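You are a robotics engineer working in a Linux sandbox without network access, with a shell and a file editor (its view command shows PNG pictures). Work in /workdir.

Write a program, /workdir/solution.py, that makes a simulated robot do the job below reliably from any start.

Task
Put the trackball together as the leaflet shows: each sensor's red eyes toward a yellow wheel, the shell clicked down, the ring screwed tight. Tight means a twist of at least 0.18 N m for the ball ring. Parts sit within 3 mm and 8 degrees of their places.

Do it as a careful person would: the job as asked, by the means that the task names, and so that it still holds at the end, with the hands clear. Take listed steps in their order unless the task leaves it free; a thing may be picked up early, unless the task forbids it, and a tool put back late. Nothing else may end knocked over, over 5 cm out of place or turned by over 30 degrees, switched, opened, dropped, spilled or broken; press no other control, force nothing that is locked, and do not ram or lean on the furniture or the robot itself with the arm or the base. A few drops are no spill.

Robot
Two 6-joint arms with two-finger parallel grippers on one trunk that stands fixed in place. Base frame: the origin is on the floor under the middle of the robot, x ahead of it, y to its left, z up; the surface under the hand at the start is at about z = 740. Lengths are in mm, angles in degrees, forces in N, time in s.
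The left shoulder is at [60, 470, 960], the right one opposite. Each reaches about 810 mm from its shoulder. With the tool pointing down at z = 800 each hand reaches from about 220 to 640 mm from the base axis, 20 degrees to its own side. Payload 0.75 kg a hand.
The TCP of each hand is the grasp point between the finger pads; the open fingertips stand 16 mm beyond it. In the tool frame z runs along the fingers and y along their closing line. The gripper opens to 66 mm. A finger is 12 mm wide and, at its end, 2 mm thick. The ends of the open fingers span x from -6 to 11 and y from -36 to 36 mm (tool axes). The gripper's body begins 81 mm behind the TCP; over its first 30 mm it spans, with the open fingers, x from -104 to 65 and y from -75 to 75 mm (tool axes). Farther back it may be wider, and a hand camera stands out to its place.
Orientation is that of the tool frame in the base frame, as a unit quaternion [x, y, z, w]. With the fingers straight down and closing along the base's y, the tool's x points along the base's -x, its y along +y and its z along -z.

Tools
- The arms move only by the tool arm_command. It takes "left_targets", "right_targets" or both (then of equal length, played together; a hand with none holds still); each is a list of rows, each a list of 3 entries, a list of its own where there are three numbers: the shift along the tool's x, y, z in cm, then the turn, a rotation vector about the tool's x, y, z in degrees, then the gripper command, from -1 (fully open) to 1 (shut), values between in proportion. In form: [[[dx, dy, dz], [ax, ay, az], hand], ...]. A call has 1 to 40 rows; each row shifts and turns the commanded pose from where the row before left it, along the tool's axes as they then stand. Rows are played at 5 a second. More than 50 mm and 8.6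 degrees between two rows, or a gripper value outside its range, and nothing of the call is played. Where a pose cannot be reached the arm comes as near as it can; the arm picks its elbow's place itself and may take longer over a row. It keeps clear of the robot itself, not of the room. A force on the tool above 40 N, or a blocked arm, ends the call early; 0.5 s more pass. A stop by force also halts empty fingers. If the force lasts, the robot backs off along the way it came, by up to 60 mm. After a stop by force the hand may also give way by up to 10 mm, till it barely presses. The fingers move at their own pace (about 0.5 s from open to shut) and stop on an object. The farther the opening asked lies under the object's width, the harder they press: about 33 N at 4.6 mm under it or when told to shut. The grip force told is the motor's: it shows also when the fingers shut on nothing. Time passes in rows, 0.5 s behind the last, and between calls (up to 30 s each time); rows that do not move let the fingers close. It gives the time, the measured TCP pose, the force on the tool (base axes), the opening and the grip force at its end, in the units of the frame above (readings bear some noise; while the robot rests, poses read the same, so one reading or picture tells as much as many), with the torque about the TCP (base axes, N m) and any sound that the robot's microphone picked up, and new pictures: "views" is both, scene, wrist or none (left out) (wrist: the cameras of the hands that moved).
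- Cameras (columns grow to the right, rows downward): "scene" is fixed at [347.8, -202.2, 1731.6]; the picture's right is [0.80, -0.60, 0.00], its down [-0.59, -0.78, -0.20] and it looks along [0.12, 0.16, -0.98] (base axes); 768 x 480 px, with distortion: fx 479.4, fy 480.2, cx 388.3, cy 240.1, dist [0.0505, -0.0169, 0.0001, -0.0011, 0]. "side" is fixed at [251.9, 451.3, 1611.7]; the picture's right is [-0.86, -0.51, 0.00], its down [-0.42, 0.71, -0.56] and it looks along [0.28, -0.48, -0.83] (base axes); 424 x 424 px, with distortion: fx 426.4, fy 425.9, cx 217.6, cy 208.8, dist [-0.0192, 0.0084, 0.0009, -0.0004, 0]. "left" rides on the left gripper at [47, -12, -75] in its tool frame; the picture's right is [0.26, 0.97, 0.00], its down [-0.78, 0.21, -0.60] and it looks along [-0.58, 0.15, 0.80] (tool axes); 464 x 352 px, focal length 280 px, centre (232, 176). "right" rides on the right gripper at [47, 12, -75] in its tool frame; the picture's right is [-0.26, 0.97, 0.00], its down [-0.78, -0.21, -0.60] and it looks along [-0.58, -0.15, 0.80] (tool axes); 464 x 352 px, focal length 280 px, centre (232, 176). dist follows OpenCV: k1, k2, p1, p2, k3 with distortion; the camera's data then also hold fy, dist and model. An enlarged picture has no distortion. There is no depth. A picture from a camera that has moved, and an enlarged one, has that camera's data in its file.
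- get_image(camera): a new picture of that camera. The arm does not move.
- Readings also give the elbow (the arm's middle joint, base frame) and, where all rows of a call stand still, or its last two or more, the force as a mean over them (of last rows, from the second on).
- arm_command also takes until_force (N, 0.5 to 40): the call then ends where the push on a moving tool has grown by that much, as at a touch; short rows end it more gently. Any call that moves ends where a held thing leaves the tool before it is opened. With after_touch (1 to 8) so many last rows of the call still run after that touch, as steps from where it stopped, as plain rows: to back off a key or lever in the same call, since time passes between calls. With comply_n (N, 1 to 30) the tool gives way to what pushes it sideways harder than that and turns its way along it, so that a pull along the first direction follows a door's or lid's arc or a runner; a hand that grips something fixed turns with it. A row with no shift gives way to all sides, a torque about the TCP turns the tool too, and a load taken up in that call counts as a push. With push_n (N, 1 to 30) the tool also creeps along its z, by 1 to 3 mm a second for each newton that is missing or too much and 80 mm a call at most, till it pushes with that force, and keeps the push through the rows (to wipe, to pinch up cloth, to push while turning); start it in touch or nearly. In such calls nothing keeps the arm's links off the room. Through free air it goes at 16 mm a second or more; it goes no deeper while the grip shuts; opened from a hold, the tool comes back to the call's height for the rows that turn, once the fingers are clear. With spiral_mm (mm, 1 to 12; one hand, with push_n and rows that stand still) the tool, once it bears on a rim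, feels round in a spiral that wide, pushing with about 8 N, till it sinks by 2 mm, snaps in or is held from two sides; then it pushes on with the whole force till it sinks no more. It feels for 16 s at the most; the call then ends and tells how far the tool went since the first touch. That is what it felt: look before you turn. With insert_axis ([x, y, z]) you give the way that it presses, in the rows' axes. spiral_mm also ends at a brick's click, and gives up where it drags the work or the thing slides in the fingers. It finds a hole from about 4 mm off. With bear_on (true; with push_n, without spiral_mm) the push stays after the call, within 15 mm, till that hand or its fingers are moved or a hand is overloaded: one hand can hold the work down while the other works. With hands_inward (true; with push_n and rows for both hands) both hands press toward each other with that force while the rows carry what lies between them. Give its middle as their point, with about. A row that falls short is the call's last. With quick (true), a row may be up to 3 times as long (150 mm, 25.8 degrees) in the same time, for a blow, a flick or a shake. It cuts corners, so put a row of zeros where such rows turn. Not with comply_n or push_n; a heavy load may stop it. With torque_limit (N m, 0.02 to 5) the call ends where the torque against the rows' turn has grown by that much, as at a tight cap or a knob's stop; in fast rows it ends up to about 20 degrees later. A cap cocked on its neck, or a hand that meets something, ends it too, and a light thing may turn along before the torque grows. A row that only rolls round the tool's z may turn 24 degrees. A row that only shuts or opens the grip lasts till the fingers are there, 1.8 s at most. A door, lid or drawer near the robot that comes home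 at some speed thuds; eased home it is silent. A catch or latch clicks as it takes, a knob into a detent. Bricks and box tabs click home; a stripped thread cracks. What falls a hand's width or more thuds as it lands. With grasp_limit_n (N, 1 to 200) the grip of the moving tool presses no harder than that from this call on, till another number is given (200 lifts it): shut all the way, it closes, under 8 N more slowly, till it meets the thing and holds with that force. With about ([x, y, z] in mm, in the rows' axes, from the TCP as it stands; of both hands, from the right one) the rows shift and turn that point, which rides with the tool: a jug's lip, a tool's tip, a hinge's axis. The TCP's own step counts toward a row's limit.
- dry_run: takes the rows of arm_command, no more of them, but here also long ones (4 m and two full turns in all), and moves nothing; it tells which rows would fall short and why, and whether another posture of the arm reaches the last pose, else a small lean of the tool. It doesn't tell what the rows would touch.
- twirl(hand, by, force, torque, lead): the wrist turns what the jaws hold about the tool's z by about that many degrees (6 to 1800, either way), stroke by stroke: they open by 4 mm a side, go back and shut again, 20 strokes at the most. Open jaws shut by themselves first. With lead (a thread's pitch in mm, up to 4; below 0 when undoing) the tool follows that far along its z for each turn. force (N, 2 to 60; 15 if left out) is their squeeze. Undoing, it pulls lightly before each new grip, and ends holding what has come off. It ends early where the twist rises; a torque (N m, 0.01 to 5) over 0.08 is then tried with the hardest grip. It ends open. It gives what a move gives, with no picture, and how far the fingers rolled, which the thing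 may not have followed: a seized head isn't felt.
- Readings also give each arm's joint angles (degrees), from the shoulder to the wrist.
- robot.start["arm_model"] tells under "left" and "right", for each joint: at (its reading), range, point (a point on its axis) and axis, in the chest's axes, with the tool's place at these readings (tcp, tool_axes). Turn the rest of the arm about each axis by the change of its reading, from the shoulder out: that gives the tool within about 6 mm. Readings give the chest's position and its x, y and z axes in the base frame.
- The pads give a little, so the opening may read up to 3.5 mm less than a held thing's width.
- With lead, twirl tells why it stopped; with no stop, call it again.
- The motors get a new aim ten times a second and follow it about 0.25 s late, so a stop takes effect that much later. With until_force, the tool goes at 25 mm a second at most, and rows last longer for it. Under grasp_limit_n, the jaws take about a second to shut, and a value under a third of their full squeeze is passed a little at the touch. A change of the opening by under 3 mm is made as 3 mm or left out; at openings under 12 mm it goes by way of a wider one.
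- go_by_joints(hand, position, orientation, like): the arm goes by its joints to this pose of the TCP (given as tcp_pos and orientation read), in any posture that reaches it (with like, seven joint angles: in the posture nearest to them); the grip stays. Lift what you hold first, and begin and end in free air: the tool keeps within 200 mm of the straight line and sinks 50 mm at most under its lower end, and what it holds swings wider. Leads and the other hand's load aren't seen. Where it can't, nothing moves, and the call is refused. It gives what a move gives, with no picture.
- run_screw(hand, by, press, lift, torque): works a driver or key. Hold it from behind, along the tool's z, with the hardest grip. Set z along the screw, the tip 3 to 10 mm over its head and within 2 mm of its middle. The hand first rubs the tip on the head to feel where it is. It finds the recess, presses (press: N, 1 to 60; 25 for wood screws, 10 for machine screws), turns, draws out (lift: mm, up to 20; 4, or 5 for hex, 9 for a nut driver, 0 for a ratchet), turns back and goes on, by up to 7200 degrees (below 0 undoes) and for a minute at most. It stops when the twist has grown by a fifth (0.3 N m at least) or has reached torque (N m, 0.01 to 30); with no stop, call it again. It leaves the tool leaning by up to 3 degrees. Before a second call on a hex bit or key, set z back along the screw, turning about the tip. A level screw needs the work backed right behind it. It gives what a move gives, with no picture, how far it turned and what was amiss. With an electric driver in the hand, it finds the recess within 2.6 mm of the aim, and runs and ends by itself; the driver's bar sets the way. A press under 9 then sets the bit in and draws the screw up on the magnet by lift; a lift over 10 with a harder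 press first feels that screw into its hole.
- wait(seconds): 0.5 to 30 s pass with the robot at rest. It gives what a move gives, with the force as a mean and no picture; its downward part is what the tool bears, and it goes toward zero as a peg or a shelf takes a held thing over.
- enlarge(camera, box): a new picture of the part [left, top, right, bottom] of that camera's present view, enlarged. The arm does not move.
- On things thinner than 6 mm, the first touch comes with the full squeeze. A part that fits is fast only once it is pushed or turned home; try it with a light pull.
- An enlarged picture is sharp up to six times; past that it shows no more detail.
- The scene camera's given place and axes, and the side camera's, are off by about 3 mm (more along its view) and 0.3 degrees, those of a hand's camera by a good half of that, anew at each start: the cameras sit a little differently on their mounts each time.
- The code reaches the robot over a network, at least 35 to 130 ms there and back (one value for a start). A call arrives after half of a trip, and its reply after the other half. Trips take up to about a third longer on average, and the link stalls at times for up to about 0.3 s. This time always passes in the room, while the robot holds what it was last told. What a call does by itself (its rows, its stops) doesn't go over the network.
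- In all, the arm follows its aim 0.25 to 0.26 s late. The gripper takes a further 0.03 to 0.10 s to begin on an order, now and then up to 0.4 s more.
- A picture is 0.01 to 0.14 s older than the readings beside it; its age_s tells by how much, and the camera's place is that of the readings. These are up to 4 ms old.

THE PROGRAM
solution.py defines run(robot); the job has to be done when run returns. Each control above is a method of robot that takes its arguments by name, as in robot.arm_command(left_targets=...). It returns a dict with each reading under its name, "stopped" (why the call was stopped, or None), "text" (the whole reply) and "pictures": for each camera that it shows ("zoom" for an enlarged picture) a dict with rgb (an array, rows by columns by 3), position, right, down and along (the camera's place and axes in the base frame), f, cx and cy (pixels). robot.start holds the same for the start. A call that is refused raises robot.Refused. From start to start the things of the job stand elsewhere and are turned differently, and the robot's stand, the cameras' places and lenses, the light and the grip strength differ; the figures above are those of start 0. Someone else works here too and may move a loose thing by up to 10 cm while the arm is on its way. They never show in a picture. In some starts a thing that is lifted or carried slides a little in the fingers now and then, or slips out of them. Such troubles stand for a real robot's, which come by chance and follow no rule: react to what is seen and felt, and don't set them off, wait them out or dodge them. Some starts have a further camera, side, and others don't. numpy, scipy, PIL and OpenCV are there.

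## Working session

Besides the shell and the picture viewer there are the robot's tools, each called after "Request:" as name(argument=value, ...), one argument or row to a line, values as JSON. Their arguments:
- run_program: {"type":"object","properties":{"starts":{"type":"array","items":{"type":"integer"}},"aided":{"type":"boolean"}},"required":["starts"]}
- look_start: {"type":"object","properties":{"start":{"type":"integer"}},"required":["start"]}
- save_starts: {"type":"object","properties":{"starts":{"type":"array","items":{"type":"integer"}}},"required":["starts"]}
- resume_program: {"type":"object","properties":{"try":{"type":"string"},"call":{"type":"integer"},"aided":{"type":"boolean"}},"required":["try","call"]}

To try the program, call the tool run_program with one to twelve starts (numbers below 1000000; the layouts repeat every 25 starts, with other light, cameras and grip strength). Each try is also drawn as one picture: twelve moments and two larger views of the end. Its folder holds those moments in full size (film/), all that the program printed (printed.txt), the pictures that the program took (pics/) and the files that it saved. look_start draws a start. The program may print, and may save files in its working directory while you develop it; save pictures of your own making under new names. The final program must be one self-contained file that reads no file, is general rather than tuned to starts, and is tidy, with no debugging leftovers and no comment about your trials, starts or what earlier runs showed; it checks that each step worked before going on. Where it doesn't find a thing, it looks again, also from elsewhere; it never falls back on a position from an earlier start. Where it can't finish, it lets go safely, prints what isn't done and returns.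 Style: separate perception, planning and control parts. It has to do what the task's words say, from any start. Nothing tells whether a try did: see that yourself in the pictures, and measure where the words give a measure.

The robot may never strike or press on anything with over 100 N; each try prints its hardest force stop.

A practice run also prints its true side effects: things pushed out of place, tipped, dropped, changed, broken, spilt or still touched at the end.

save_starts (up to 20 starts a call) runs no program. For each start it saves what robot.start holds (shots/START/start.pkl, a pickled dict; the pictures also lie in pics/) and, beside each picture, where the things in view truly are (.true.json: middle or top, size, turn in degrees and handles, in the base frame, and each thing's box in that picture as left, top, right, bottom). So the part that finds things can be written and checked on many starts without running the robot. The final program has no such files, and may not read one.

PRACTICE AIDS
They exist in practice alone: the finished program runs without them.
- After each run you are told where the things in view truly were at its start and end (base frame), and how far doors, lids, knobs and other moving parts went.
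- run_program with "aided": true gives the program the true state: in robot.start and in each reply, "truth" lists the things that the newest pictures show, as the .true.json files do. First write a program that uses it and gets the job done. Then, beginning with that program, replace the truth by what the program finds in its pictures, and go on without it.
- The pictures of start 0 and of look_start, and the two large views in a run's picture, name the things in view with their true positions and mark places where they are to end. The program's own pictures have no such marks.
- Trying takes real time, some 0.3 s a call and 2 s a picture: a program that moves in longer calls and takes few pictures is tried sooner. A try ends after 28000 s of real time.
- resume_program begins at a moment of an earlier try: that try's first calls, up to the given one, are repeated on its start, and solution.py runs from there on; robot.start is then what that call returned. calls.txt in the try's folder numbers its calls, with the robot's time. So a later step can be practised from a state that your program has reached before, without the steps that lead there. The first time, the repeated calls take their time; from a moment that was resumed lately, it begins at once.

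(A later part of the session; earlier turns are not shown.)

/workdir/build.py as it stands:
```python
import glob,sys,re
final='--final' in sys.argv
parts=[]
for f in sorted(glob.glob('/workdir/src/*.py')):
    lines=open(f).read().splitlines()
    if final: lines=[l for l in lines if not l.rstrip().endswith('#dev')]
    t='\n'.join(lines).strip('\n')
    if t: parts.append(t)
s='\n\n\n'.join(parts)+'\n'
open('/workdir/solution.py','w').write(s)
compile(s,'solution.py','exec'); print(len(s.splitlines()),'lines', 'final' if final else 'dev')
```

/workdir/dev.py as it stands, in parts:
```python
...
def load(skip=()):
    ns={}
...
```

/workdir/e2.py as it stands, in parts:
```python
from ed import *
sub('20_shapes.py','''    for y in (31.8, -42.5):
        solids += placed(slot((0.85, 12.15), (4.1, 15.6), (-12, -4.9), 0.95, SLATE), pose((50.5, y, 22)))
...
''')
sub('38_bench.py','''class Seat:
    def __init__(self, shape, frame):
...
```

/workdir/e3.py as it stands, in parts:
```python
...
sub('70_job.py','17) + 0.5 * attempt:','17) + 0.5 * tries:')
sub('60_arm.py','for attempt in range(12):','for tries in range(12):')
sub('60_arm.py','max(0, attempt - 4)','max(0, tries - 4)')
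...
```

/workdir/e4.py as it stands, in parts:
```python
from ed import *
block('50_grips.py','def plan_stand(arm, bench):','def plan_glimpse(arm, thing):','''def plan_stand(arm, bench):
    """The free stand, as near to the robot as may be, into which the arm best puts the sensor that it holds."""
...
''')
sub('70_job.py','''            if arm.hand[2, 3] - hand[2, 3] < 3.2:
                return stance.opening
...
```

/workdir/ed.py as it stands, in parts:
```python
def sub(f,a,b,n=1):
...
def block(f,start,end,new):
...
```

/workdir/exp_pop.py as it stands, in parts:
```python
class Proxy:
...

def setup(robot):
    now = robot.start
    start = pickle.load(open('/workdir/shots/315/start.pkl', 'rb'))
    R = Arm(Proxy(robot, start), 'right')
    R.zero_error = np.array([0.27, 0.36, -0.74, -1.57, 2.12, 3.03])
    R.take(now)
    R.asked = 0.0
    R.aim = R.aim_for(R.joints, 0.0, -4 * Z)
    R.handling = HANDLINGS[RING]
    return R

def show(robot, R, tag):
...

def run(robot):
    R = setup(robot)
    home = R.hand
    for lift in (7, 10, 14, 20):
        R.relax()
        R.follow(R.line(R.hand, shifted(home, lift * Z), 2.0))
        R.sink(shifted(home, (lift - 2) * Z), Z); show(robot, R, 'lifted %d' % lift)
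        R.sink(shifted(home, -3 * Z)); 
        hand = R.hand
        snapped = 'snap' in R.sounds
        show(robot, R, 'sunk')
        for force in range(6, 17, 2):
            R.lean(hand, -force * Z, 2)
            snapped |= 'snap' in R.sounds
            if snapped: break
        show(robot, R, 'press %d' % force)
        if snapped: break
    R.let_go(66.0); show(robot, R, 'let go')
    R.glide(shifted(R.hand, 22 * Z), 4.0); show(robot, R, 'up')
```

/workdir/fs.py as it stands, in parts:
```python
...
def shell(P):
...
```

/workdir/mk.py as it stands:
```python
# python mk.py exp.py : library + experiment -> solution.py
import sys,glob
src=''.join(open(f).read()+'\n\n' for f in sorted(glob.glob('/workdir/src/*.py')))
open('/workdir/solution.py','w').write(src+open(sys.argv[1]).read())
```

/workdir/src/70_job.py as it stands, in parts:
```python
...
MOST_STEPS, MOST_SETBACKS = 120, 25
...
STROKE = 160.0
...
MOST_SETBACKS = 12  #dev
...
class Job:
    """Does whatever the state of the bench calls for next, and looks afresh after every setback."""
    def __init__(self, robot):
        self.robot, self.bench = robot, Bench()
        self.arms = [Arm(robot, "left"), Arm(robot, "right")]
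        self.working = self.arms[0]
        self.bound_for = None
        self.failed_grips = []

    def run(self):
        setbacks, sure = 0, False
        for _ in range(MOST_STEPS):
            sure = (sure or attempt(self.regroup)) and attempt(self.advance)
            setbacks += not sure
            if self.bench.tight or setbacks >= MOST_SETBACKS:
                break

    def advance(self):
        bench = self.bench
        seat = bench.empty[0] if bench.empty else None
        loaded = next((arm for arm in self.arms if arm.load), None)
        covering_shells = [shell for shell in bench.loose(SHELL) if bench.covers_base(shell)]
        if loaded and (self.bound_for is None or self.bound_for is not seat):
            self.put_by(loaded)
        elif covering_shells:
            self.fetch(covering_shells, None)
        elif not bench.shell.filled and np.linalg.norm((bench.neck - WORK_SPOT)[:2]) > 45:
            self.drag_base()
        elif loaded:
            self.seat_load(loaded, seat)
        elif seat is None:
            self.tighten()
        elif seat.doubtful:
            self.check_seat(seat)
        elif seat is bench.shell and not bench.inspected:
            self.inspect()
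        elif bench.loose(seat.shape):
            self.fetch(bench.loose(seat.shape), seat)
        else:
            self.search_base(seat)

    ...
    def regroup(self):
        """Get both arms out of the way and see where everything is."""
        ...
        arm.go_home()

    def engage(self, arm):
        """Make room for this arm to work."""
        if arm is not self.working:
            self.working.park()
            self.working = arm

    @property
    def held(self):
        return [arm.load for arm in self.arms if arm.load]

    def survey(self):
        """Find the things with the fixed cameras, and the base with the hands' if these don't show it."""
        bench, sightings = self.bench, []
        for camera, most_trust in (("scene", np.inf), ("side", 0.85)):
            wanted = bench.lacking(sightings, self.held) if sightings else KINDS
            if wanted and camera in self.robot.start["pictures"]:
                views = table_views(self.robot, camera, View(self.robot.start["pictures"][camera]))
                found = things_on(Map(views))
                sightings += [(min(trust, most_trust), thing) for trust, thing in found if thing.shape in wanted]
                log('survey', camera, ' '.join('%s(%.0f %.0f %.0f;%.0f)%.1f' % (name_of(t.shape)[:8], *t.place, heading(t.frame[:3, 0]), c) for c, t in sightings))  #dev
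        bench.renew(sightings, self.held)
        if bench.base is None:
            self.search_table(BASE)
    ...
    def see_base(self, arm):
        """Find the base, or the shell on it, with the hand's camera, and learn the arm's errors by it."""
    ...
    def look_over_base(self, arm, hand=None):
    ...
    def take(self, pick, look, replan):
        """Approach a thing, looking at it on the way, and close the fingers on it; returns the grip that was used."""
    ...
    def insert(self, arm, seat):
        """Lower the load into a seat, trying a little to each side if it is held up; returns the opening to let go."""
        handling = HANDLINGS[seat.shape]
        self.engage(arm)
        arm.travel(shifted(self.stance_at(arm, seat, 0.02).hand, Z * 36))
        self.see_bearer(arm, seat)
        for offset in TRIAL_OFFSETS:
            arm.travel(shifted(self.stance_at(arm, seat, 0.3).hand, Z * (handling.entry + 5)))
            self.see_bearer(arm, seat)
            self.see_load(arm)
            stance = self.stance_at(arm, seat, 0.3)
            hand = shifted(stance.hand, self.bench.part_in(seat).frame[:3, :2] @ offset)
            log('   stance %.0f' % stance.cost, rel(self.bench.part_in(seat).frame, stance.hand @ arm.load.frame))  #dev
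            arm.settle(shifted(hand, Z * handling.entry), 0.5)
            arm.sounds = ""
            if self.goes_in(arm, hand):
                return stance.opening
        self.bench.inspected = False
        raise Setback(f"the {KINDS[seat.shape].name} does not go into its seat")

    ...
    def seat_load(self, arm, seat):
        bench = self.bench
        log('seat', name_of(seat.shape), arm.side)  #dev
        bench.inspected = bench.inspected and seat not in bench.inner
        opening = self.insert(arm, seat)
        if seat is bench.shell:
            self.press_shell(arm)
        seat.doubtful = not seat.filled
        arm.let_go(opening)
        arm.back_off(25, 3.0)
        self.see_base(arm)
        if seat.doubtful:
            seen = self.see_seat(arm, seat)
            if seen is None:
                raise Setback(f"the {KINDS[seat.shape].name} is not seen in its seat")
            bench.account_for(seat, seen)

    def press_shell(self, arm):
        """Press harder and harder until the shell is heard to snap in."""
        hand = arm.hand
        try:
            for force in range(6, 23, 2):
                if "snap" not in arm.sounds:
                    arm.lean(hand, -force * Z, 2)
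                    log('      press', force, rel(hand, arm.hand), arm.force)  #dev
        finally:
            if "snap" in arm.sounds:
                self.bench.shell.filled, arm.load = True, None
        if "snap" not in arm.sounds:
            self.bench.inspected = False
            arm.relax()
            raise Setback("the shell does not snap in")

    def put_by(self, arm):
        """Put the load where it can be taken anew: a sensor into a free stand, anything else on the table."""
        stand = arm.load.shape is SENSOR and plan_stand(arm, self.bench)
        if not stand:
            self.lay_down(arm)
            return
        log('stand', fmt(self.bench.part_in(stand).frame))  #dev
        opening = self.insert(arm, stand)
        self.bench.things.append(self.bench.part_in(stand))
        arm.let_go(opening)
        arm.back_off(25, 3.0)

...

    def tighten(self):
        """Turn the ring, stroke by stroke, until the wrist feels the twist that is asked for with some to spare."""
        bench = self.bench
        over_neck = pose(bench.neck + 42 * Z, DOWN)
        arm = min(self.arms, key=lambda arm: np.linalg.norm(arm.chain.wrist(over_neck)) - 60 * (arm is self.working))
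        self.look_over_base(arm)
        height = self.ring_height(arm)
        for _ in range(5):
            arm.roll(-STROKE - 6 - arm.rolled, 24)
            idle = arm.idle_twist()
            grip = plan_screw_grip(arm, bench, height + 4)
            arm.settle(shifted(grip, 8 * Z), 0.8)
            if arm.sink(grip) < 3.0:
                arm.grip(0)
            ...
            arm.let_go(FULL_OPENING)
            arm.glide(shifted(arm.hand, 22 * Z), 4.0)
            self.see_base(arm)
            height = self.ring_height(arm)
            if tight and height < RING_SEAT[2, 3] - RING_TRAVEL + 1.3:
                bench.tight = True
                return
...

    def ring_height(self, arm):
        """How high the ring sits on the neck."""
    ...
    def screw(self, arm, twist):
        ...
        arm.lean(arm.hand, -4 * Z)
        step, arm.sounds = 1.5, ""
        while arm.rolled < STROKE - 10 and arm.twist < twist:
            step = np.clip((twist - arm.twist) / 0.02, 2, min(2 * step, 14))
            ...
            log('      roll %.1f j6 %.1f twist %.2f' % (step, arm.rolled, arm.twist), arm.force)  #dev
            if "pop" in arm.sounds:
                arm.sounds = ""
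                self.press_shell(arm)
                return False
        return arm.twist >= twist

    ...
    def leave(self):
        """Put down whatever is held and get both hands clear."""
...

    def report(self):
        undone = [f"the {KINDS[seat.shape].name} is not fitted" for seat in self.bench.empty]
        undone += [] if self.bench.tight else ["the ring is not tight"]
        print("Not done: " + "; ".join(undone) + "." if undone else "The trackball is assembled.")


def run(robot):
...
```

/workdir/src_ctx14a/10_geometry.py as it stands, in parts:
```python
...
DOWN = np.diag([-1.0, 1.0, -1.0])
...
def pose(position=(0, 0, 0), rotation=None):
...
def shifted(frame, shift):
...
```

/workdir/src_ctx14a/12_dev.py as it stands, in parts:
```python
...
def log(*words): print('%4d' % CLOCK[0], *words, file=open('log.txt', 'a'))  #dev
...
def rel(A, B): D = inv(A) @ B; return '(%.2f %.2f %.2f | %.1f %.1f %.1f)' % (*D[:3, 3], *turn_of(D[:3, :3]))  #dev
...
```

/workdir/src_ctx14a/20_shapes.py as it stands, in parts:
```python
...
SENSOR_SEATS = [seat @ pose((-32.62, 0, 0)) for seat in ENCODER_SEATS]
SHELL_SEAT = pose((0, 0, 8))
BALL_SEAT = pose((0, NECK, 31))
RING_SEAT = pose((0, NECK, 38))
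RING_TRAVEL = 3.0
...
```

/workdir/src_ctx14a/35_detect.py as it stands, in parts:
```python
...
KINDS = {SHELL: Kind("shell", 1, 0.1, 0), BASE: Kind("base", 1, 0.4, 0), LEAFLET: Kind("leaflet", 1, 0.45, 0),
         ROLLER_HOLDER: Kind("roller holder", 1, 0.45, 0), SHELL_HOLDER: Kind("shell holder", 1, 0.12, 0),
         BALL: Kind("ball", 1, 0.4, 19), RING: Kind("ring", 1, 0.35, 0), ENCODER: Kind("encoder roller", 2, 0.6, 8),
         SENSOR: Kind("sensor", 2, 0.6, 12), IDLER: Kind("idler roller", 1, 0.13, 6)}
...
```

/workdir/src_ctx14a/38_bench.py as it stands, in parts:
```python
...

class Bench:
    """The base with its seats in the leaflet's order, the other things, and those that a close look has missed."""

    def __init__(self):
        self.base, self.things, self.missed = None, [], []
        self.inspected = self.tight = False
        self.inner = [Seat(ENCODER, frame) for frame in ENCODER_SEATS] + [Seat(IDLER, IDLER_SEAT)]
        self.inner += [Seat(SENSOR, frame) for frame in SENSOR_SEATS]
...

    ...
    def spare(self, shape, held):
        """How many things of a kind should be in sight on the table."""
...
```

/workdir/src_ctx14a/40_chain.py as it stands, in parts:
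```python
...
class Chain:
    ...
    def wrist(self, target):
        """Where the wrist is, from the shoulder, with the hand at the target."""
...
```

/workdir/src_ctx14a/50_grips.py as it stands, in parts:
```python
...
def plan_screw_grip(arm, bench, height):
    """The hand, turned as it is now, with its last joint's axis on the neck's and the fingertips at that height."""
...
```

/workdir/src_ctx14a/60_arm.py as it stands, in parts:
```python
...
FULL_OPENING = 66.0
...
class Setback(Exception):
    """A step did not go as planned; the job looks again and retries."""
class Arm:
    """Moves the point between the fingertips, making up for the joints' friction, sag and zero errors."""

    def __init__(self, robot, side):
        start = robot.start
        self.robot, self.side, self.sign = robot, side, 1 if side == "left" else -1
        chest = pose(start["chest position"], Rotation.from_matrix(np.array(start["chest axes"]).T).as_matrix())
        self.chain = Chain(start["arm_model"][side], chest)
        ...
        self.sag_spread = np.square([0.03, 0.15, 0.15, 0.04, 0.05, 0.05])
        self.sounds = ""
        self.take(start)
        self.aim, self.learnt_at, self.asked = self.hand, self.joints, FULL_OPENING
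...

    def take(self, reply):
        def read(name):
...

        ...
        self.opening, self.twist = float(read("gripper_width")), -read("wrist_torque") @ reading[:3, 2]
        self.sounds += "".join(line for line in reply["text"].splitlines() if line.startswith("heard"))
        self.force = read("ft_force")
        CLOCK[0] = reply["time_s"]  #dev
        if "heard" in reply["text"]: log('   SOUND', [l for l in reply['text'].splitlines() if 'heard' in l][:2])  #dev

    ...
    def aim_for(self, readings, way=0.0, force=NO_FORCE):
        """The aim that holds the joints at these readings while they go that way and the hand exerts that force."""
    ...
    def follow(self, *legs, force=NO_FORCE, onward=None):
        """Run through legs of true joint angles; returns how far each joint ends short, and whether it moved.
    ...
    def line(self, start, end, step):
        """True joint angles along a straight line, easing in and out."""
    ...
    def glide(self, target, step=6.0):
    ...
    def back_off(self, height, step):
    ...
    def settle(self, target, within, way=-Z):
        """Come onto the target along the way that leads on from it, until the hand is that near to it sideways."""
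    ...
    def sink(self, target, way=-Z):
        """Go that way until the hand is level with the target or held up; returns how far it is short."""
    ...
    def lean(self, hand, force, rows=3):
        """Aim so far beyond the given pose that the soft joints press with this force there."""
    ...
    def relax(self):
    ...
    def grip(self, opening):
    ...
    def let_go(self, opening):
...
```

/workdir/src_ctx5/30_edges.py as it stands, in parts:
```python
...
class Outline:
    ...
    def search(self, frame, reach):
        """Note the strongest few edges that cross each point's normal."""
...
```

Request:
resume_program(
  try="057_start315",
  call=479,
  aided=true,
)

```text
start 315: the program ran to its end; ended at 892 s after 73 calls; force stops 0; side effects: none; picture: runs/061_start315/film.png
truly, at the start (base frame, mm): trackball base middle [473.0, 28.0, 752.0], turned 142.0 degrees; encoder roller middle [561.0, 362.0, 748.0], turned -25.0 degrees; sensor board middle [576.0, 165.0, 762.0], turned -91.0 degrees; encoder roller middle [412.0, 233.0, 748.0], turned 67.0 degrees; sensor board middle [502.0, 166.0, 762.0], turned -91.0 degrees; idler roller middle [514.0, 253.0, 756.0], turned -37.0 degrees; tracker ball middle [606.0, -318.0, 769.0], turned -55.0 degrees; trackball shell middle [485.0, -164.0, 766.0], turned -14.0 degrees; ball ring middle [483.0, -296.0, 754.0], turned -13.0 degrees; shell holder middle [564.0, -207.0, 754.0], turned -91.0 degrees; roller holder middle [545.0, 218.0, 754.0], turned -91.0 degrees
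truly, at the end (base frame, mm): trackball base middle [305.0, 35.0, 752.0], turned 144.0 degrees; encoder roller middle [295.0, -1.0, 760.0], turned 144.0 degrees; tracker ball middle [298.0, 24.0, 771.0], turned -61.0 degrees; trackball shell middle [305.0, 34.0, 766.0], turned 144.0 degrees; ball ring middle [298.0, 24.0, 782.0], turned -2.0 degrees; roller holder middle [545.0, 218.0, 754.0], turned -91.0 degrees; shell holder middle [564.0, -207.0, 754.0], turned -91.0 degrees
lifted 7 hand [295.76  25.07 785.84] F [ 1.2  1.9 -3.6] tw -0.03 [('shell', [306.0, 36.0, 769.0], 144.0, 0)] heard: pop
sunk hand [297.27  27.71 786.38] F [2.2 4.3 1.1] tw -0.03 [('shell', [307.0, 39.0, 770.0], 144.0, 1)] 
press 16 hand [296.21  26.35 780.41] F [-2.  -3.3 24.7] tw 0.06 [('shell', [306.0, 37.0, 764.0], 144.0, 0)] 
lifted 10 hand [294.12  22.2  789.07] F [ 2.4  5.1 -3.5] tw -0.09 [('shell', [304.0, 33.0, 772.0], 144.0, 1)] 
sunk hand [294.94  23.71 787.8 ] F [ 0.3  1.6 -0.9] tw -0.08 [('shell', [305.0, 35.0, 771.0], 144.0, 1)] 
press 16 hand [294.91  24.83 781.57] F [ 6.2 12.  24.6] tw 0.10 [('shell', [305.0, 36.0, 766.0], 144.0, 1)] 
lifted 14 hand [294.55  22.69 792.71] F [ 0.6  3.1 -4.7] tw -0.10 [('shell', [305.0, 34.0, 776.0], 145.0, 0)] 
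sunk hand [296.37  27.14 793.31] F [ 2.7  4.1 -1. ] tw -0.08 [('shell', [307.0, 38.0, 777.0], 145.0, 1)] 
press 16 hand [294.98  24.7  781.23] F [ 2.7  5.6 21.7] tw 0.16 [('shell', [306.0, 35.0, 765.0], 144.0, 1)] 
lifted 20 hand [293.37  20.19 799.01] F [ 0.1  0.  -5. ] tw -0.02 [('shell', [303.0, 31.0, 782.0], 145.0, 1)] 
sunk hand [295.63  25.61 799.15] F [ 4.1  7.8 -1.5] tw -0.01 [('shell', [306.0, 37.0, 783.0], 145.0, 1)] 
press 16 hand [294.09  22.72 781.6 ] F [ 4.7 11.  18.4] tw 0.01 [('shell', [305.0, 34.0, 766.0], 144.0, 1)] 
let go hand [293.96  21.95 782.01] F [-1.7 -3.5  2.3] tw 0.09 [('shell', [305.0, 34.0, 766.0], 144.0, 0)] 
up hand [291.74  17.4  793.77] F [-0.2  0.1 -5.2] tw 0.05 [('shell', [305.0, 34.0, 766.0], 144.0, 0)]
```

```bash
cd /workdir && python - <<'E'
s=open('/workdir/exp_pop.py').read()
s=s[:s.index('def run(robot)')]
s+='''def run(robot):
    R = setup(robot)
    home = R.hand
    for lift in (11, 17, 26, 40):
        R.relax()
        R.follow(R.line(R.hand, shifted(home, (lift + 3) * Z), 2.0))
        show(robot, R, 'lifted %d' % lift)
        try:
            R.settle(shifted(home, 9 * Z), 0.5)
        except Setback as e:
            print(e)
        show(robot, R, 'settled')
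        R.sink(shifted(home, -3 * Z)); 
        hand = R.hand
        snapped = 'snap' in R.sounds
        show(robot, R, 'sunk')
        for force in range(6, 19, 2):
            R.lean(hand, -force * Z, 2)
            snapped |= 'snap' in R.sounds
            if snapped: break
        show(robot, R, 'press %d' % force)
        if snapped: break
    R.let_go(66.0); show(robot, R, 'let go')
    R.glide(shifted(R.hand, 22 * Z), 4.0); show(robot, R, 'up')
'''
open('/workdir/exp_pop.py','w').write(s)
E
python mk.py exp_pop.py
```

```text
(no output)
```

Request:
resume_program(
  try="057_start315",
  call=479,
  aided=true,
)

```text
start 315: the program ran to its end; ended at 954 s after 102 calls; force stops 0; side effects: none; picture: runs/062_start315/film.png
truly, at the start (base frame, mm): trackball base middle [473.0, 28.0, 752.0], turned 142.0 degrees; encoder roller middle [561.0, 362.0, 748.0], turned -25.0 degrees; sensor board middle [576.0, 165.0, 762.0], turned -91.0 degrees; encoder roller middle [412.0, 233.0, 748.0], turned 67.0 degrees; sensor board middle [502.0, 166.0, 762.0], turned -91.0 degrees; idler roller middle [514.0, 253.0, 756.0], turned -37.0 degrees; tracker ball middle [606.0, -318.0, 769.0], turned -55.0 degrees; trackball shell middle [485.0, -164.0, 766.0], turned -14.0 degrees; ball ring middle [483.0, -296.0, 754.0], turned -13.0 degrees; shell holder middle [564.0, -207.0, 754.0], turned -91.0 degrees; roller holder middle [545.0, 218.0, 754.0], turned -91.0 degrees
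truly, at the end (base frame, mm): trackball base middle [306.0, 37.0, 752.0], turned 144.0 degrees; encoder roller middle [297.0, 1.0, 760.0], turned 144.0 degrees; tracker ball middle [299.0, 27.0, 771.0], turned -54.0 degrees; trackball shell middle [306.0, 37.0, 764.0], turned 144.0 degrees; ball ring middle [299.0, 27.0, 781.0], turned -1.0 degrees; roller holder middle [545.0, 218.0, 754.0], turned -91.0 degrees; shell holder middle [564.0, -207.0, 754.0], turned -91.0 degrees
lifted 11 hand [295.48  24.53 786.66] F [ 2.1  4.7 -5.4] tw 0.01 [('shell', [306.0, 35.0, 770.0], 144.0, 0)] heard: pop
the right hand does not come to rest at its place
settled hand [294.87  24.88 787.09] F [-1.4 -1.1  0.3] tw -0.08 [('shell', [305.0, 35.0, 770.0], 144.0, 1)] 
sunk hand [296.59  26.6  782.14] F [-0.4 -0.2 10.3] tw -0.05 [('shell', [307.0, 37.0, 766.0], 144.0, 1)] 
press 18 hand [296.1   25.88 781.05] F [-0.4  1.4 29.1] tw -0.03 [('shell', [306.0, 37.0, 765.0], 144.0, 0)] 
lifted 17 hand [295.95  26.12 799.73] F [-0.5 -0.1 -5.7] tw -0.02 [('shell', [306.0, 37.0, 783.0], 144.0, 0)] 
settled hand [296.18  26.64 789.69] F [ 1.8  4.5 -0.2] tw -0.01 [('shell', [306.0, 37.0, 773.0], 144.0, 0)] 
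sunk hand [296.24  26.91 782.15] F [ 2.3  2.9 11.8] tw -0.09 [('shell', [306.0, 38.0, 766.0], 144.0, 0)] 
press 18 hand [296.05  26.29 780.36] F [-3.  -5.  27.6] tw -0.06 [('shell', [306.0, 37.0, 764.0], 144.0, 0)] 
lifted 26 hand [295.68  25.49 807.25] F [-0.4  0.6 -5.4] tw -0.06 [('shell', [306.0, 36.0, 790.0], 144.0, 0)] 
settled hand [296.17  26.79 789.37] F [1.3 2.8 1.7] tw 0.02 [('shell', [306.0, 38.0, 773.0], 144.0, 0)] 
sunk hand [296.47  26.67 782.04] F [-0.3 -0.4 12.6] tw -0.07 [('shell', [306.0, 38.0, 766.0], 144.0, 0)] 
press 18 hand [296.04  26.11 780.58] F [ 0.4  2.2 29.6] tw 0.05 [('shell', [306.0, 37.0, 764.0], 144.0, 0)] 
lifted 40 hand [297.46  25.17 820.43] F [-0.5  0.5 -5.7] tw -0.02 [('shell', [307.0, 36.0, 803.0], 144.0, 1)] 
settled hand [295.54  26.74 789.78] F [0.9 1.9 1.3] tw -0.05 [('shell', [305.0, 38.0, 773.0], 144.0, 1)] 
sunk hand [296.03  26.86 782.24] F [-2.1 -4.7 11.2] tw -0.09 [('shell', [306.0, 38.0, 766.0], 144.0, 0)] 
press 18 hand [295.73  26.44 780.66] F [ 3.2  7.9 29.6] tw -0.06 [('shell', [306.0, 37.0, 764.0], 144.0, 0)] 
let go hand [295.57  25.71 781.82] F [-2.8 -7.6 -0.8] tw 0.06 [('shell', [306.0, 37.0, 764.0], 144.0, 0)] 
up hand [296.12  25.85 801.9 ] F [-0.5 -0.3 -4.9] tw 0.04 [('shell', [306.0, 37.0, 764.0], 144.0, 0)]
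```

```bash
cd /workdir && python - <<'E'
s=open('/workdir/exp_pop.py').read()
s=s[:s.index('def run(robot)')]
s+='''def press(robot, R, most=19):
    hand = R.hand
    snapped = 'snap' in R.sounds
    for force in range(4, most, 2):
        if snapped: break
        R.lean(hand, -force * Z, 2)
        snapped |= 'snap' in R.sounds
        show(robot, R, 'press %d' % force)
    return snapped

def run(robot):
    R = setup(robot)
    home = R.hand
    R.let_go(66.0); show(robot, R, 'let go')
    R.glide(shifted(home, 10 * Z), 3.0)
    R.settle(shifted(home, 4 * Z), 0.8)
    R.sink(shifted(home, -12 * Z))
    if not press(robot, R):
        R.relax()
        R.glide(shifted(home, 10 * Z), 3.0)
        R.settle(shifted(home, 7 * Z), 0.8)
        R.sink(home); R.grip(0); print('width', R.opening)
        R.follow(R.line(R.hand, shifted(home, 18 * Z), 2.0)); show(robot, R, 'lifted')
        R.settle(shifted(home, 9 * Z), 0.5)
        R.sink(shifted(home, -3 * Z)); show(robot, R, 'sunk')
        R.let_go(66.0); show(robot, R, 'let go')
        R.glide(shifted(home, 10 * Z), 3.0)
        R.settle(shifted(home, 4 * Z), 0.8)
        R.sink(shifted(home, -12 * Z))
        press(robot, R)
    R.relax()
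    R.glide(shifted(R.hand, 22 * Z), 4.0); show(robot, R, 'up')
'''
open('/workdir/exp_pop.py','w').write(s)
E
python mk.py exp_pop.py
```

```text
(no output)
```

Request:
resume_program(
  try="057_start315",
  call=479,
  aided=true,
)

```text
start 315: the program ran to its end; ended at 833 s after 24 calls; force stops 0; side effects: none; picture: runs/063_start315/film.png
truly, at the start (base frame, mm): trackball base middle [473.0, 28.0, 752.0], turned 142.0 degrees; encoder roller middle [561.0, 362.0, 748.0], turned -25.0 degrees; sensor board middle [576.0, 165.0, 762.0], turned -91.0 degrees; encoder roller middle [412.0, 233.0, 748.0], turned 67.0 degrees; sensor board middle [502.0, 166.0, 762.0], turned -91.0 degrees; idler roller middle [514.0, 253.0, 756.0], turned -37.0 degrees; tracker ball middle [606.0, -318.0, 769.0], turned -55.0 degrees; trackball shell middle [485.0, -164.0, 766.0], turned -14.0 degrees; ball ring middle [483.0, -296.0, 754.0], turned -13.0 degrees; shell holder middle [564.0, -207.0, 754.0], turned -91.0 degrees; roller holder middle [545.0, 218.0, 754.0], turned -91.0 degrees
truly, at the end (base frame, mm): trackball base middle [306.0, 38.0, 752.0], turned 144.0 degrees; tracker ball middle [299.0, 27.0, 771.0], turned -59.0 degrees; trackball shell middle [306.0, 38.0, 764.0], turned 144.0 degrees; ball ring middle [299.0, 27.0, 781.0], turned -1.0 degrees; roller holder middle [545.0, 218.0, 754.0], turned -91.0 degrees; shell holder middle [564.0, -207.0, 754.0], turned -91.0 degrees
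let go hand [295.68  26.   780.96] F [-2.2 -3.2  1.9] tw 0.12 [('shell', [306.0, 37.0, 764.0], 144.0, 0)] heard: pop
press 4 hand [295.77  26.02 774.02] F [ 4.2  6.8 11.8] tw 0.19 [('shell', [306.0, 38.0, 764.0], 144.0, 0)] 
press 6 hand [295.67  25.92 773.92] F [-2.7 -3.5 13.2] tw 0.15 [('shell', [306.0, 38.0, 764.0], 144.0, 0)] 
press 8 hand [295.67  25.92 773.92] F [-1.5 -3.3 15.8] tw 0.19 [('shell', [306.0, 38.0, 764.0], 144.0, 0)] 
press 10 hand [295.67  25.92 773.92] F [ 0.8  1.6 17.5] tw 0.17 [('shell', [306.0, 38.0, 764.0], 144.0, 0)] 
press 12 hand [295.67  25.92 773.82] F [-1.4 -3.9 20.6] tw 0.15 [('shell', [306.0, 37.0, 764.0], 144.0, 0)] heard: snap
up hand [294.99  23.49 792.63] F [ 0.8 -0.4 -3.3] tw 0.12 [('shell', [306.0, 38.0, 764.0], 144.0, 0)]
```

```bash
cd /workdir && grep -h -A1 "heard: snap" runs/05*/log.txt | grep press | awk '{print $3}' | sort -n | uniq -c; grep -n "sounds" src/*.py; python - <<'E'
from ed import *
sub('38_bench.py','''class Bench:
    """The base with''','''class Catch:
    """Follows, by the snaps and pops that are heard, whether the shell is clicked down."""

    def __init__(self):
        self.holds = False

    def hear(self, text):
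        heard = "".join(line for line in text.splitlines() if line.startswith("heard"))
        if "snap" in heard or "pop" in heard:
            self.holds = heard.rfind("snap") > heard.rfind("pop")


class Bench:
    """The base with''')
sub('38_bench.py','''        self.inspected = self.tight = False
''','''        self.catch, self.inspected, self.tight = Catch(), False, False
''')
sub('38_bench.py','''    @property
    def neck(self):''','''    @property
    def undone(self):
        """What is left of the job, in words."""
        words = [f"the {KINDS[seat.shape].name} is not fitted" for seat in self.empty]
        words += [] if self.catch.holds else ["the shell is not clicked down"]
        return words + ([] if self.tight else ["the ring is not tight"])

    @property
    def neck(self):''')
sub('60_arm.py','''    def __init__(self, robot, side):
        start = robot.start
        self.robot, self.side, self.sign = robot, side, 1 if side == "left" else -1
''','''    def __init__(self, robot, side, listener):
        start = robot.start
        self.robot, self.side, self.sign, self.listener = robot, side, 1 if side == "left" else -1, listener
''')
sub('60_arm.py','''        self.sounds = ""
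''','')
sub('60_arm.py','''        self.sounds += "".join(line for line in reply["text"].splitlines() if line.startswith("heard"))
        self.force = read("ft_force")
''','''        self.force = read("ft_force")
        self.listener.hear(reply["text"])
''')
sub('70_job.py','''[Arm(robot, "left"), Arm(robot, "right")]''','''[Arm(robot, side, self.bench.catch) for side in ("left", "right")]''')
sub('70_job.py','''            if self.bench.tight or setbacks >= MOST_SETBACKS:''','''            if not self.bench.undone or setbacks >= MOST_SETBACKS:''')
sub('70_job.py','''        elif seat is None:
            self.tighten()''','''        elif bench.shell.filled and not bench.catch.holds:
            self.click_shell()
        elif seat is None:
            self.tighten()''')
sub('70_job.py','''            arm.sounds = ""
            if self.goes_in''','''            if self.goes_in''')
sub('70_job.py','''        opening = self.insert(arm, seat)
        if seat is bench.shell:
            self.press_shell(arm)''','''        bench.catch.holds = bench.catch.holds and bench.shell.filled
        opening = self.insert(arm, seat)
        if seat is bench.shell:
            self.press_shell(arm)''')
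block('70_job.py','''    def press_shell(self, arm):''','''    def put_by(self, arm):''','''    def press_shell(self, arm):
        """Press harder and harder until the shell is heard to snap in."""
        bench, hand = self.bench, arm.hand
        try:
            for force in range(6, 23, 2):
                if not bench.catch.holds:
                    arm.lean(hand, -force * Z, 2)
                    log('      press', force, rel(hand, arm.hand), arm.force)  #dev
        finally:
            if bench.catch.holds:
                bench.shell.filled, arm.load = True, None
        if not bench.catch.holds:
            bench.inspected = False
            arm.relax()
            raise Setback("the shell does not snap in")

    def click_shell(self):
        """Press a shell that has popped down anew, with the open fingertips on both sides of its neck."""
        arm = self.arm_over_neck()
        hand = plan_neck_stance(arm, self.bench, SHELL_TOP)
        arm.settle(shifted(hand, 12 * Z), 0.8)
        arm.sink(shifted(hand, -3 * Z))
        self.press_shell(arm)
        arm.relax()
        arm.back_off(25, 4.0)

''')
block('70_job.py','''    def tighten(self):''','''        height = self.ring_height(arm)
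        for _''','''    def arm_over_neck(self):
        """Bring the arm that reaches it best over the neck, and return it."""
        over_neck = pose(self.bench.neck + 42 * Z, DOWN)
        arm = min(self.arms, key=lambda arm: np.linalg.norm(arm.chain.wrist(over_neck)) - 60 * (arm is self.working))
        self.look_over_base(arm)
        return arm

    def tighten(self):
        """Turn the ring, stroke by stroke, until the wrist feels the twist that is asked for with some to spare."""
        bench, arm = self.bench, self.arm_over_neck()
''')
sub('70_job.py','plan_screw_grip(','plan_neck_stance(')
sub('50_grips.py','plan_screw_grip(','plan_neck_stance(')
sub('70_job.py','''            arm.glide(shifted(arm.hand, 22 * Z), 4.0)
            self.see_base(arm)
''','''            arm.glide(shifted(arm.hand, 22 * Z), 4.0)
            if not bench.catch.holds:
                raise Setback("the shell has popped")
            self.see_base(arm)
''')
sub('70_job.py','''        step, arm.sounds = 1.5, ""
        while arm.rolled < STROKE - 10 and arm.twist < twist:''','''        step = 1.5
        while arm.rolled < STROKE - 10 and arm.twist < twist and self.bench.catch.holds:''')
sub('70_job.py','''            if "pop" in arm.sounds:
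                arm.sounds = ""
                self.press_shell(arm)
                return False
''','')
block('70_job.py','''    def report(self):''','''def run(robot):''','''    def report(self):
        undone = self.bench.undone
        print("Not done: " + "; ".join(undone) + "." if undone else "The trackball is assembled.")


''')
sub('20_shapes.py','''SHELL_SEAT = pose((0, 0, 8))
''','''SHELL_SEAT = pose((0, 0, 8))
SHELL_TOP = 35.1
''')
E
grep -n "sounds" src/*.py
python - <<'E'
s=open('/workdir/exp_pop.py').read()
s=s[:s.index('def setup')]
s+='''def run(robot):
    now = robot.start
    job = Job(Proxy(robot, pickle.load(open('/workdir/shots/315/start.pkl', 'rb'))))
    L, R = job.arms
    R.zero_error = np.array([0.27, 0.36, -0.74, -1.57, 2.12, 3.03])
    job.bench.catch.holds = True
    for a in job.arms:
        a.take(now); a.aim = a.aim_for(a.joints)
    R.aim = R.aim_for(R.joints, 0.0, -4 * Z)
    for s in job.bench.seats: s.filled = True
    job.working = R
    R.asked = 0
    R.let_go(FULL_OPENING)
    R.glide(shifted(R.hand, 22 * Z), 4.0)
    job.regroup()
    try:
        job.run()
    finally:
        job.leave()
        job.report()
'''
open('/workdir/exp_pop.py','w').write(s)
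E
python mk.py exp_pop.py
```

```text
      3 10
     17 12
     23 14
src/60_arm.py:29:        self.sounds = ""
src/60_arm.py:46:        self.sounds += "".join(line for line in reply["text"].splitlines() if line.startswith("heard"))
src/70_job.py:366:            arm.sounds = ""
src/70_job.py:405:                if "snap" not in arm.sounds:
src/70_job.py:409:            if "snap" in arm.sounds:
src/70_job.py:411:        if "snap" not in arm.sounds:
src/70_job.py:482:        step, arm.sounds = 1.5, ""
src/70_job.py:487:            if "pop" in arm.sounds:
src/70_job.py:488:                arm.sounds = ""
```

Request:
resume_program(
  try="057_start315",
  call=479,
)

```text
start 315: the program ran to its end; ended at 929 s after 92 calls; force stops 0; side effects: none; picture: runs/064_start315/film.png
truly, at the start (base frame, mm): trackball base middle [473.0, 28.0, 752.0], turned 142.0 degrees; encoder roller middle [561.0, 362.0, 748.0], turned -25.0 degrees; sensor board middle [576.0, 165.0, 762.0], turned -91.0 degrees; encoder roller middle [412.0, 233.0, 748.0], turned 67.0 degrees; sensor board middle [502.0, 166.0, 762.0], turned -91.0 degrees; idler roller middle [514.0, 253.0, 756.0], turned -37.0 degrees; tracker ball middle [606.0, -318.0, 769.0], turned -55.0 degrees; trackball shell middle [485.0, -164.0, 766.0], turned -14.0 degrees; ball ring middle [483.0, -296.0, 754.0], turned -13.0 degrees; shell holder middle [564.0, -207.0, 754.0], turned -91.0 degrees; roller holder middle [545.0, 218.0, 754.0], turned -91.0 degrees
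truly, at the end (base frame, mm): trackball base middle [306.0, 38.0, 752.0], turned 144.0 degrees; idler roller middle [321.0, 31.0, 760.0], turned -81.0 degrees; tracker ball middle [299.0, 27.0, 771.0], turned -59.0 degrees; trackball shell middle [306.0, 38.0, 764.0], turned 144.0 degrees; ball ring middle [299.0, 27.0, 780.0], turned -169.0 degrees
The trackball is assembled.
```

```bash
cd /workdir && grep -v " try \| roll " runs/064_start315/log.txt | cut -c1-170; grep " roll " runs/064_start315/log.txt | tail -4; grep -n "sounds" src/*.py
```

```text
 804    SOUND ['heard: pop']
 804    SOUND ['heard: pop']
 813 mount left 0.85 (0.01 -1.73 -0.30 | 0.2 -0.0 0.0)
 827 survey scene shell(305 38 748;144)4.0 leaflet(689 -10 740;-92)1.6 roller h(544 220 740;-91)1.9 shell ho(564 -207 739;-91)7.4 ring(600 -280 749;5)0.6
 835 mount right 0.90 (2.53 0.93 -0.16 | -0.2 0.1 0.2)
 836 survey scene shell(305 38 748;144)4.1 leaflet(689 -10 740;-92)1.6 roller h(544 220 740;-91)1.9 shell ho(564 -207 739;-91)7.4 ring(600 -280 749;7)0.6
 848   see#1 shell r30 s0.98 l0.99 /2 n184 (-0.19 1.56 0.32 | -0.1 0.1 -0.3)
 848    base [304.4 36.9 740.0 | -0.0 -0.0 yaw 144.1] [ 0.24  0.45 -0.85 -1.49  2.18  2.71]
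 860    settled 5 (-0.53 -0.17 -0.52 | -0.1 -0.1 -0.1)
 862       sink (-0.42 0.18 -13.60 | -0.2 -0.0 -0.1) lag 2.1 [-0.7 -0.3  2.4]
 863       sink (-0.74 0.63 -10.37 | -0.3 -0.2 -0.1) lag 2.9 [0.7 1.2 2.1]
 865       sink (-0.26 -0.82 -4.02 | 0.2 0.1 -0.1) lag 0.5 [-0.6 -2.6  1.5]
 866       sink (-0.47 0.30 -1.86 | -0.2 -0.0 -0.1) lag 2.3 [-0.5 -2.5  5. ]
 868       sink (-0.57 0.30 -1.86 | -0.2 -0.0 -0.1) lag 4.2 [-2.  -4.4  7.1]
 869       sink (-0.57 0.30 -1.86 | -0.2 -0.0 -0.1) lag 6.1 [-1.3 -3.2  9. ]
 870       press 6 (-0.04 0.01 0.10 | -0.0 -0.1 0.0) [ 4.   9.  13.6]
 871       press 8 (0.05 -0.14 0.19 | 0.1 -0.1 -0.1) [ 3.6  8.  16.6]
 873       press 10 (0.09 -0.17 0.27 | 0.2 -0.2 -0.1) [-2.2 -3.  18.8]
 874    SOUND ['heard: snap']
 874       press 12 (-0.01 -0.08 0.27 | 0.2 -0.2 -0.1) [ 3.6  8.  21.5]
 879   see#2 shell r12 s0.97 l0.99 /1 n176 (0.20 0.05 -0.35 | 0.0 -0.0 0.1)
 879    base [304.2 36.9 739.8 | 0.0 -0.0 yaw 144.3] [ 0.24  0.43 -0.86 -1.5   2.21  2.72]
 879   see#3 ring r4 s0.84 l0.88 /1 n209 (0.21 0.08 -1.40 | 0.1 -0.4 1.0)
 890    settled 2 (0.76 -0.34 -1.67 | 0.0 0.3 0.2)
 892       sink (1.58 -0.67 -7.33 | 0.2 0.5 0.2) lag 1.7 [0.  2.  2.5]
 894       sink (0.16 0.09 -2.53 | 0.2 0.4 0.2) lag 0.9 [0.8 2.2 1.7]
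 895       sink (0.43 -0.07 -0.22 | 0.2 0.4 0.1) lag 1.1 [ 0.4 -0.3  2.3]
 896 stroke 0 idle 0.08 height 36.6 width 52.6
 920   see#4 shell r12 s0.93 l0.99 /1 n199 (0.49 -0.37 -0.34 | 0.2 0.1 0.0)
 920    base [304.2 38.2 740.0 | -0.0 0.0 yaw 144.3] [ 0.24  0.39 -0.87 -1.48  2.12  2.72]
 920   see#5 ring r4 s0.82 l0.88 /1 n208 (0.07 0.66 -2.23 | 0.5 -0.1 -1.3)
 912       roll 12.0 j6 -13.1 twist 0.18 [-1.4 -2.5 10.3]
 913       roll 9.0 j6 -3.9 twist 0.16 [-0.4 -1.4  9. ]
 914       roll 10.2 j6 6.1 twist 0.32 [ 2.3  4.4 11. ]
 915       roll 2.0 j6 7.9 twist 0.37 [-1.9 -3.7  8.5]
```

```bash
cd /workdir && cat > tw.py <<'E'
import re,glob,sys,numpy as np
allfree=[];est=[]
for pat in sys.argv[1:]:
  for f in sorted(glob.glob('runs/%s*/log.txt'%pat)):
    strokes=[]
    for l in open(f):
        m=re.search(r'stroke \d idle (\S+)',l)
        if m: strokes.append((float(m.group(1)),[]))
        m=re.search(r'roll \S+ j6 (\S+) twist (\S+)',l)
        if m and strokes: strokes[-1][1].append((float(m.group(1)),float(m.group(2))))
    if not strokes or len(strokes[-1][1])<2: continue
    idle,r=strokes[-1]; r=np.array(r); end=r[-1,0]
    free=r[(r[:,0]<end-30),1] if (r[:,0]<end-30).sum()>3 else np.array(strokes[-2][1])[:,1]
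    allfree+=list(free-free.mean())
    last=r[r[:,0]>end-13]
    e=np.mean(last[:,1]+0.014*(end-last[:,0])); est.append(e-idle)
    print(f[5:17],'idle %.2f free %.2f±%.2f max %.2f'%(idle,free.mean(),free.std(),free.max()),'est %.2f'%(e-idle),' '.join('%.0f:%.2f'%(a-end,b) for a,b in r[-6:]))
allfree=np.array(allfree);print(len(allfree),allfree.std(),np.percentile(allfree,[90,99,99.9]),'est',np.mean(est),np.std(est),np.min(est))
E
python tw.py 050 054 056 057
```

```text
050_start133 idle 0.04 free 0.10±0.04 max 0.16 est 0.29 -39:0.09 -27:0.09 -16:0.16 -8:0.20 -2:0.28 0:0.37
050_start137 idle 0.08 free 0.12±0.03 max 0.16 est 0.30 -29:0.13 -18:0.16 -8:0.29 -4:0.31 -2:0.35 0:0.38
050_start138 idle 0.11 free 0.14±0.02 max 0.20 est 0.30 -27:0.14 -14:0.25 -7:0.31 -4:0.36 -2:0.37 0:0.41
050_start139 idle 0.10 free 0.13±0.02 max 0.18 est 0.33 -18:0.18 -8:0.34 -6:0.35 -4:0.38 -2:0.37 0:0.44
050_start140 idle 0.10 free 0.15±0.04 max 0.23 est 0.28 -44:0.19 -34:0.14 -22:0.16 -11:0.18 -2:0.37 0:0.42
050_start141 idle 0.11 free 0.14±0.03 max 0.20 est 0.30 -40:0.12 -26:0.11 -13:0.23 -4:0.34 -2:0.36 0:0.44
050_start145 idle 0.09 free 0.09±0.02 max 0.13 est 0.31 -34:0.11 -21:0.13 -9:0.27 -4:0.35 -2:0.37 0:0.40
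050_start155 idle 0.10 free 0.11±0.03 max 0.17 est 0.29 -43:0.06 -29:0.09 -15:0.19 -6:0.30 -2:0.37 0:0.40
050_start157 idle 0.08 free 0.11±0.02 max 0.16 est 0.27 -48:0.10 -35:0.13 -23:0.19 -15:0.17 -5:0.26 0:0.37
050_start169 idle 0.05 free 0.12±0.02 max 0.18 est 0.27 -47:0.12 -36:0.10 -25:0.12 -14:0.14 -4:0.25 0:0.34
050_start170 idle 0.06 free 0.15±0.03 max 0.21 est 0.31 -36:0.18 -27:0.11 -15:0.11 -4:0.33 -2:0.33 0:0.35
050_start179 idle 0.09 free 0.16±0.03 max 0.20 est 0.30 -33:0.16 -22:0.16 -12:0.22 -4:0.33 -3:0.31 0:0.41
054_start229 idle 0.12 free 0.15±0.03 max 0.21 est 0.29 -32:0.18 -21:0.19 -11:0.27 -5:0.34 -2:0.39 0:0.40
054_start232 idle 0.09 free 0.13±0.03 max 0.19 est 0.27 -60:0.10 -46:0.11 -33:0.10 -19:0.13 -8:0.22 0:0.39
054_start233 idle 0.06 free 0.14±0.03 max 0.19 est 0.29 -39:0.13 -29:0.09 -16:0.17 -8:0.23 -2:0.29 0:0.38
054_start238 idle 0.08 free 0.14±0.02 max 0.18 est 0.29 -38:0.12 -26:0.17 -16:0.16 -7:0.26 -2:0.35 0:0.38
054_start240 idle 0.09 free 0.17±0.03 max 0.23 est 0.30 -31:0.12 -18:0.12 -6:0.33 -4:0.33 -2:0.35 0:0.39
054_start241 idle 0.12 free 0.14±0.02 max 0.19 est 0.29 -49:0.13 -35:0.13 -22:0.11 -8:0.28 -2:0.38 0:0.43
054_start244 idle 0.07 free 0.14±0.03 max 0.19 est 0.31 -28:0.19 -19:0.11 -7:0.33 -5:0.30 -2:0.30 0:0.38
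054_start245 idle 0.09 free 0.09±0.03 max 0.14 est 0.29 -38:0.08 -24:0.12 -12:0.20 -4:0.32 -2:0.36 0:0.40
054_start254 idle 0.10 free 0.17±0.03 max 0.23 est 0.29 -39:0.12 -26:0.13 -14:0.19 -5:0.32 -2:0.35 0:0.41
054_start257 idle 0.09 free 0.13±0.03 max 0.18 est 0.27 -55:0.09 -42:0.14 -31:0.14 -20:0.15 -9:0.20 0:0.39
054_start269 idle 0.09 free 0.14±0.03 max 0.19 est 0.29 -44:0.12 -32:0.17 -22:0.14 -10:0.27 -5:0.27 0:0.37
054_start270 idle 0.09 free 0.11±0.02 max 0.14 est 0.29 -42:0.11 -29:0.10 -15:0.18 -5:0.32 -2:0.32 0:0.38
056_start307 idle 0.07 free 0.13±0.03 max 0.18 est 0.30 -34:0.12 -23:0.11 -11:0.21 -4:0.31 -2:0.34 0:0.37
056_start308 idle 0.09 free 0.12±0.02 max 0.16 est 0.31 -29:0.18 -20:0.15 -8:0.27 -4:0.36 -2:0.36 0:0.41
056_start310 idle 0.07 free 0.10±0.02 max 0.16 est 0.28 -46:0.11 -34:0.14 -23:0.12 -12:0.16 -2:0.31 0:0.39
056_start311 idle 0.07 free 0.13±0.03 max 0.18 est 0.28 -35:0.14 -24:0.13 -14:0.17 -5:0.30 -3:0.28 0:0.36
057_start312 idle 0.12 free 0.12±0.03 max 0.17 est 0.32 -21:0.17 -10:0.34 -7:0.33 -4:0.38 -2:0.39 0:0.41
057_start313 idle 0.08 free 0.14±0.02 max 0.21 est 0.30 -27:0.15 -16:0.17 -7:0.33 -5:0.31 -2:0.32 0:0.38
057_start314 idle 0.11 free 0.13±0.02 max 0.18 est 0.29 -40:0.15 -28:0.14 -16:0.15 -4:0.34 -2:0.38 0:0.39
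057_start315 idle 0.11 free 0.14±0.02 max 0.18 est 0.28 -51:0.13 -37:0.18 -27:0.11 -13:0.22 -5:0.30 0:0.41
057_start316 idle 0.10 free 0.14±0.02 max 0.19 est 0.32 -24:0.15 -13:0.24 -6:0.38 -4:0.38 -2:0.36 0:0.41
057_start317 idle 0.08 free 0.13±0.03 max 0.20 est 0.31 -34:0.13 -23:0.15 -12:0.26 -7:0.31 -4:0.26 0:0.42
057_start318 idle 0.07 free 0.11±0.02 max 0.16 est 0.33 -20:0.18 -12:0.26 -7:0.29 -4:0.34 -2:0.34 0:0.39
057_start319 idle 0.05 free 0.14±0.02 max 0.19 est 0.30 -31:0.14 -21:0.15 -12:0.18 -4:0.29 -2:0.31 0:0.35
057_start320 idle 0.10 free 0.11±0.03 max 0.16 est 0.27 -54:0.09 -41:0.12 -28:0.13 -15:0.20 -6:0.25 0:0.41
057_start321 idle 0.07 free 0.11±0.03 max 0.16 est 0.32 -17:0.16 -8:0.30 -6:0.31 -4:0.32 -2:0.32 0:0.41
057_start322 idle 0.10 free 0.13±0.03 max 0.18 est 0.33 -12:0.27 -8:0.34 -6:0.36 -4:0.36 -2:0.35 0:0.45
057_start323 idle 0.09 free 0.16±0.03 max 0.22 est 0.30 -33:0.22 -26:0.16 -15:0.19 -6:0.28 -2:0.35 0:0.44
678 0.027650125640783264 [0.03836471 0.06246    0.06920579] est 0.2963824166666667 0.016483869640542194 0.2652
```

```bash
cd /workdir && cp -r src src_ctx14b && python build.py --final && python lint.py && cp solution.py solution_065_final.py && python build.py
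```

```text
2332 lines final
unused local onward {'limit'}
2332 lines; over 120 : 0 max 120
2375 lines dev
```

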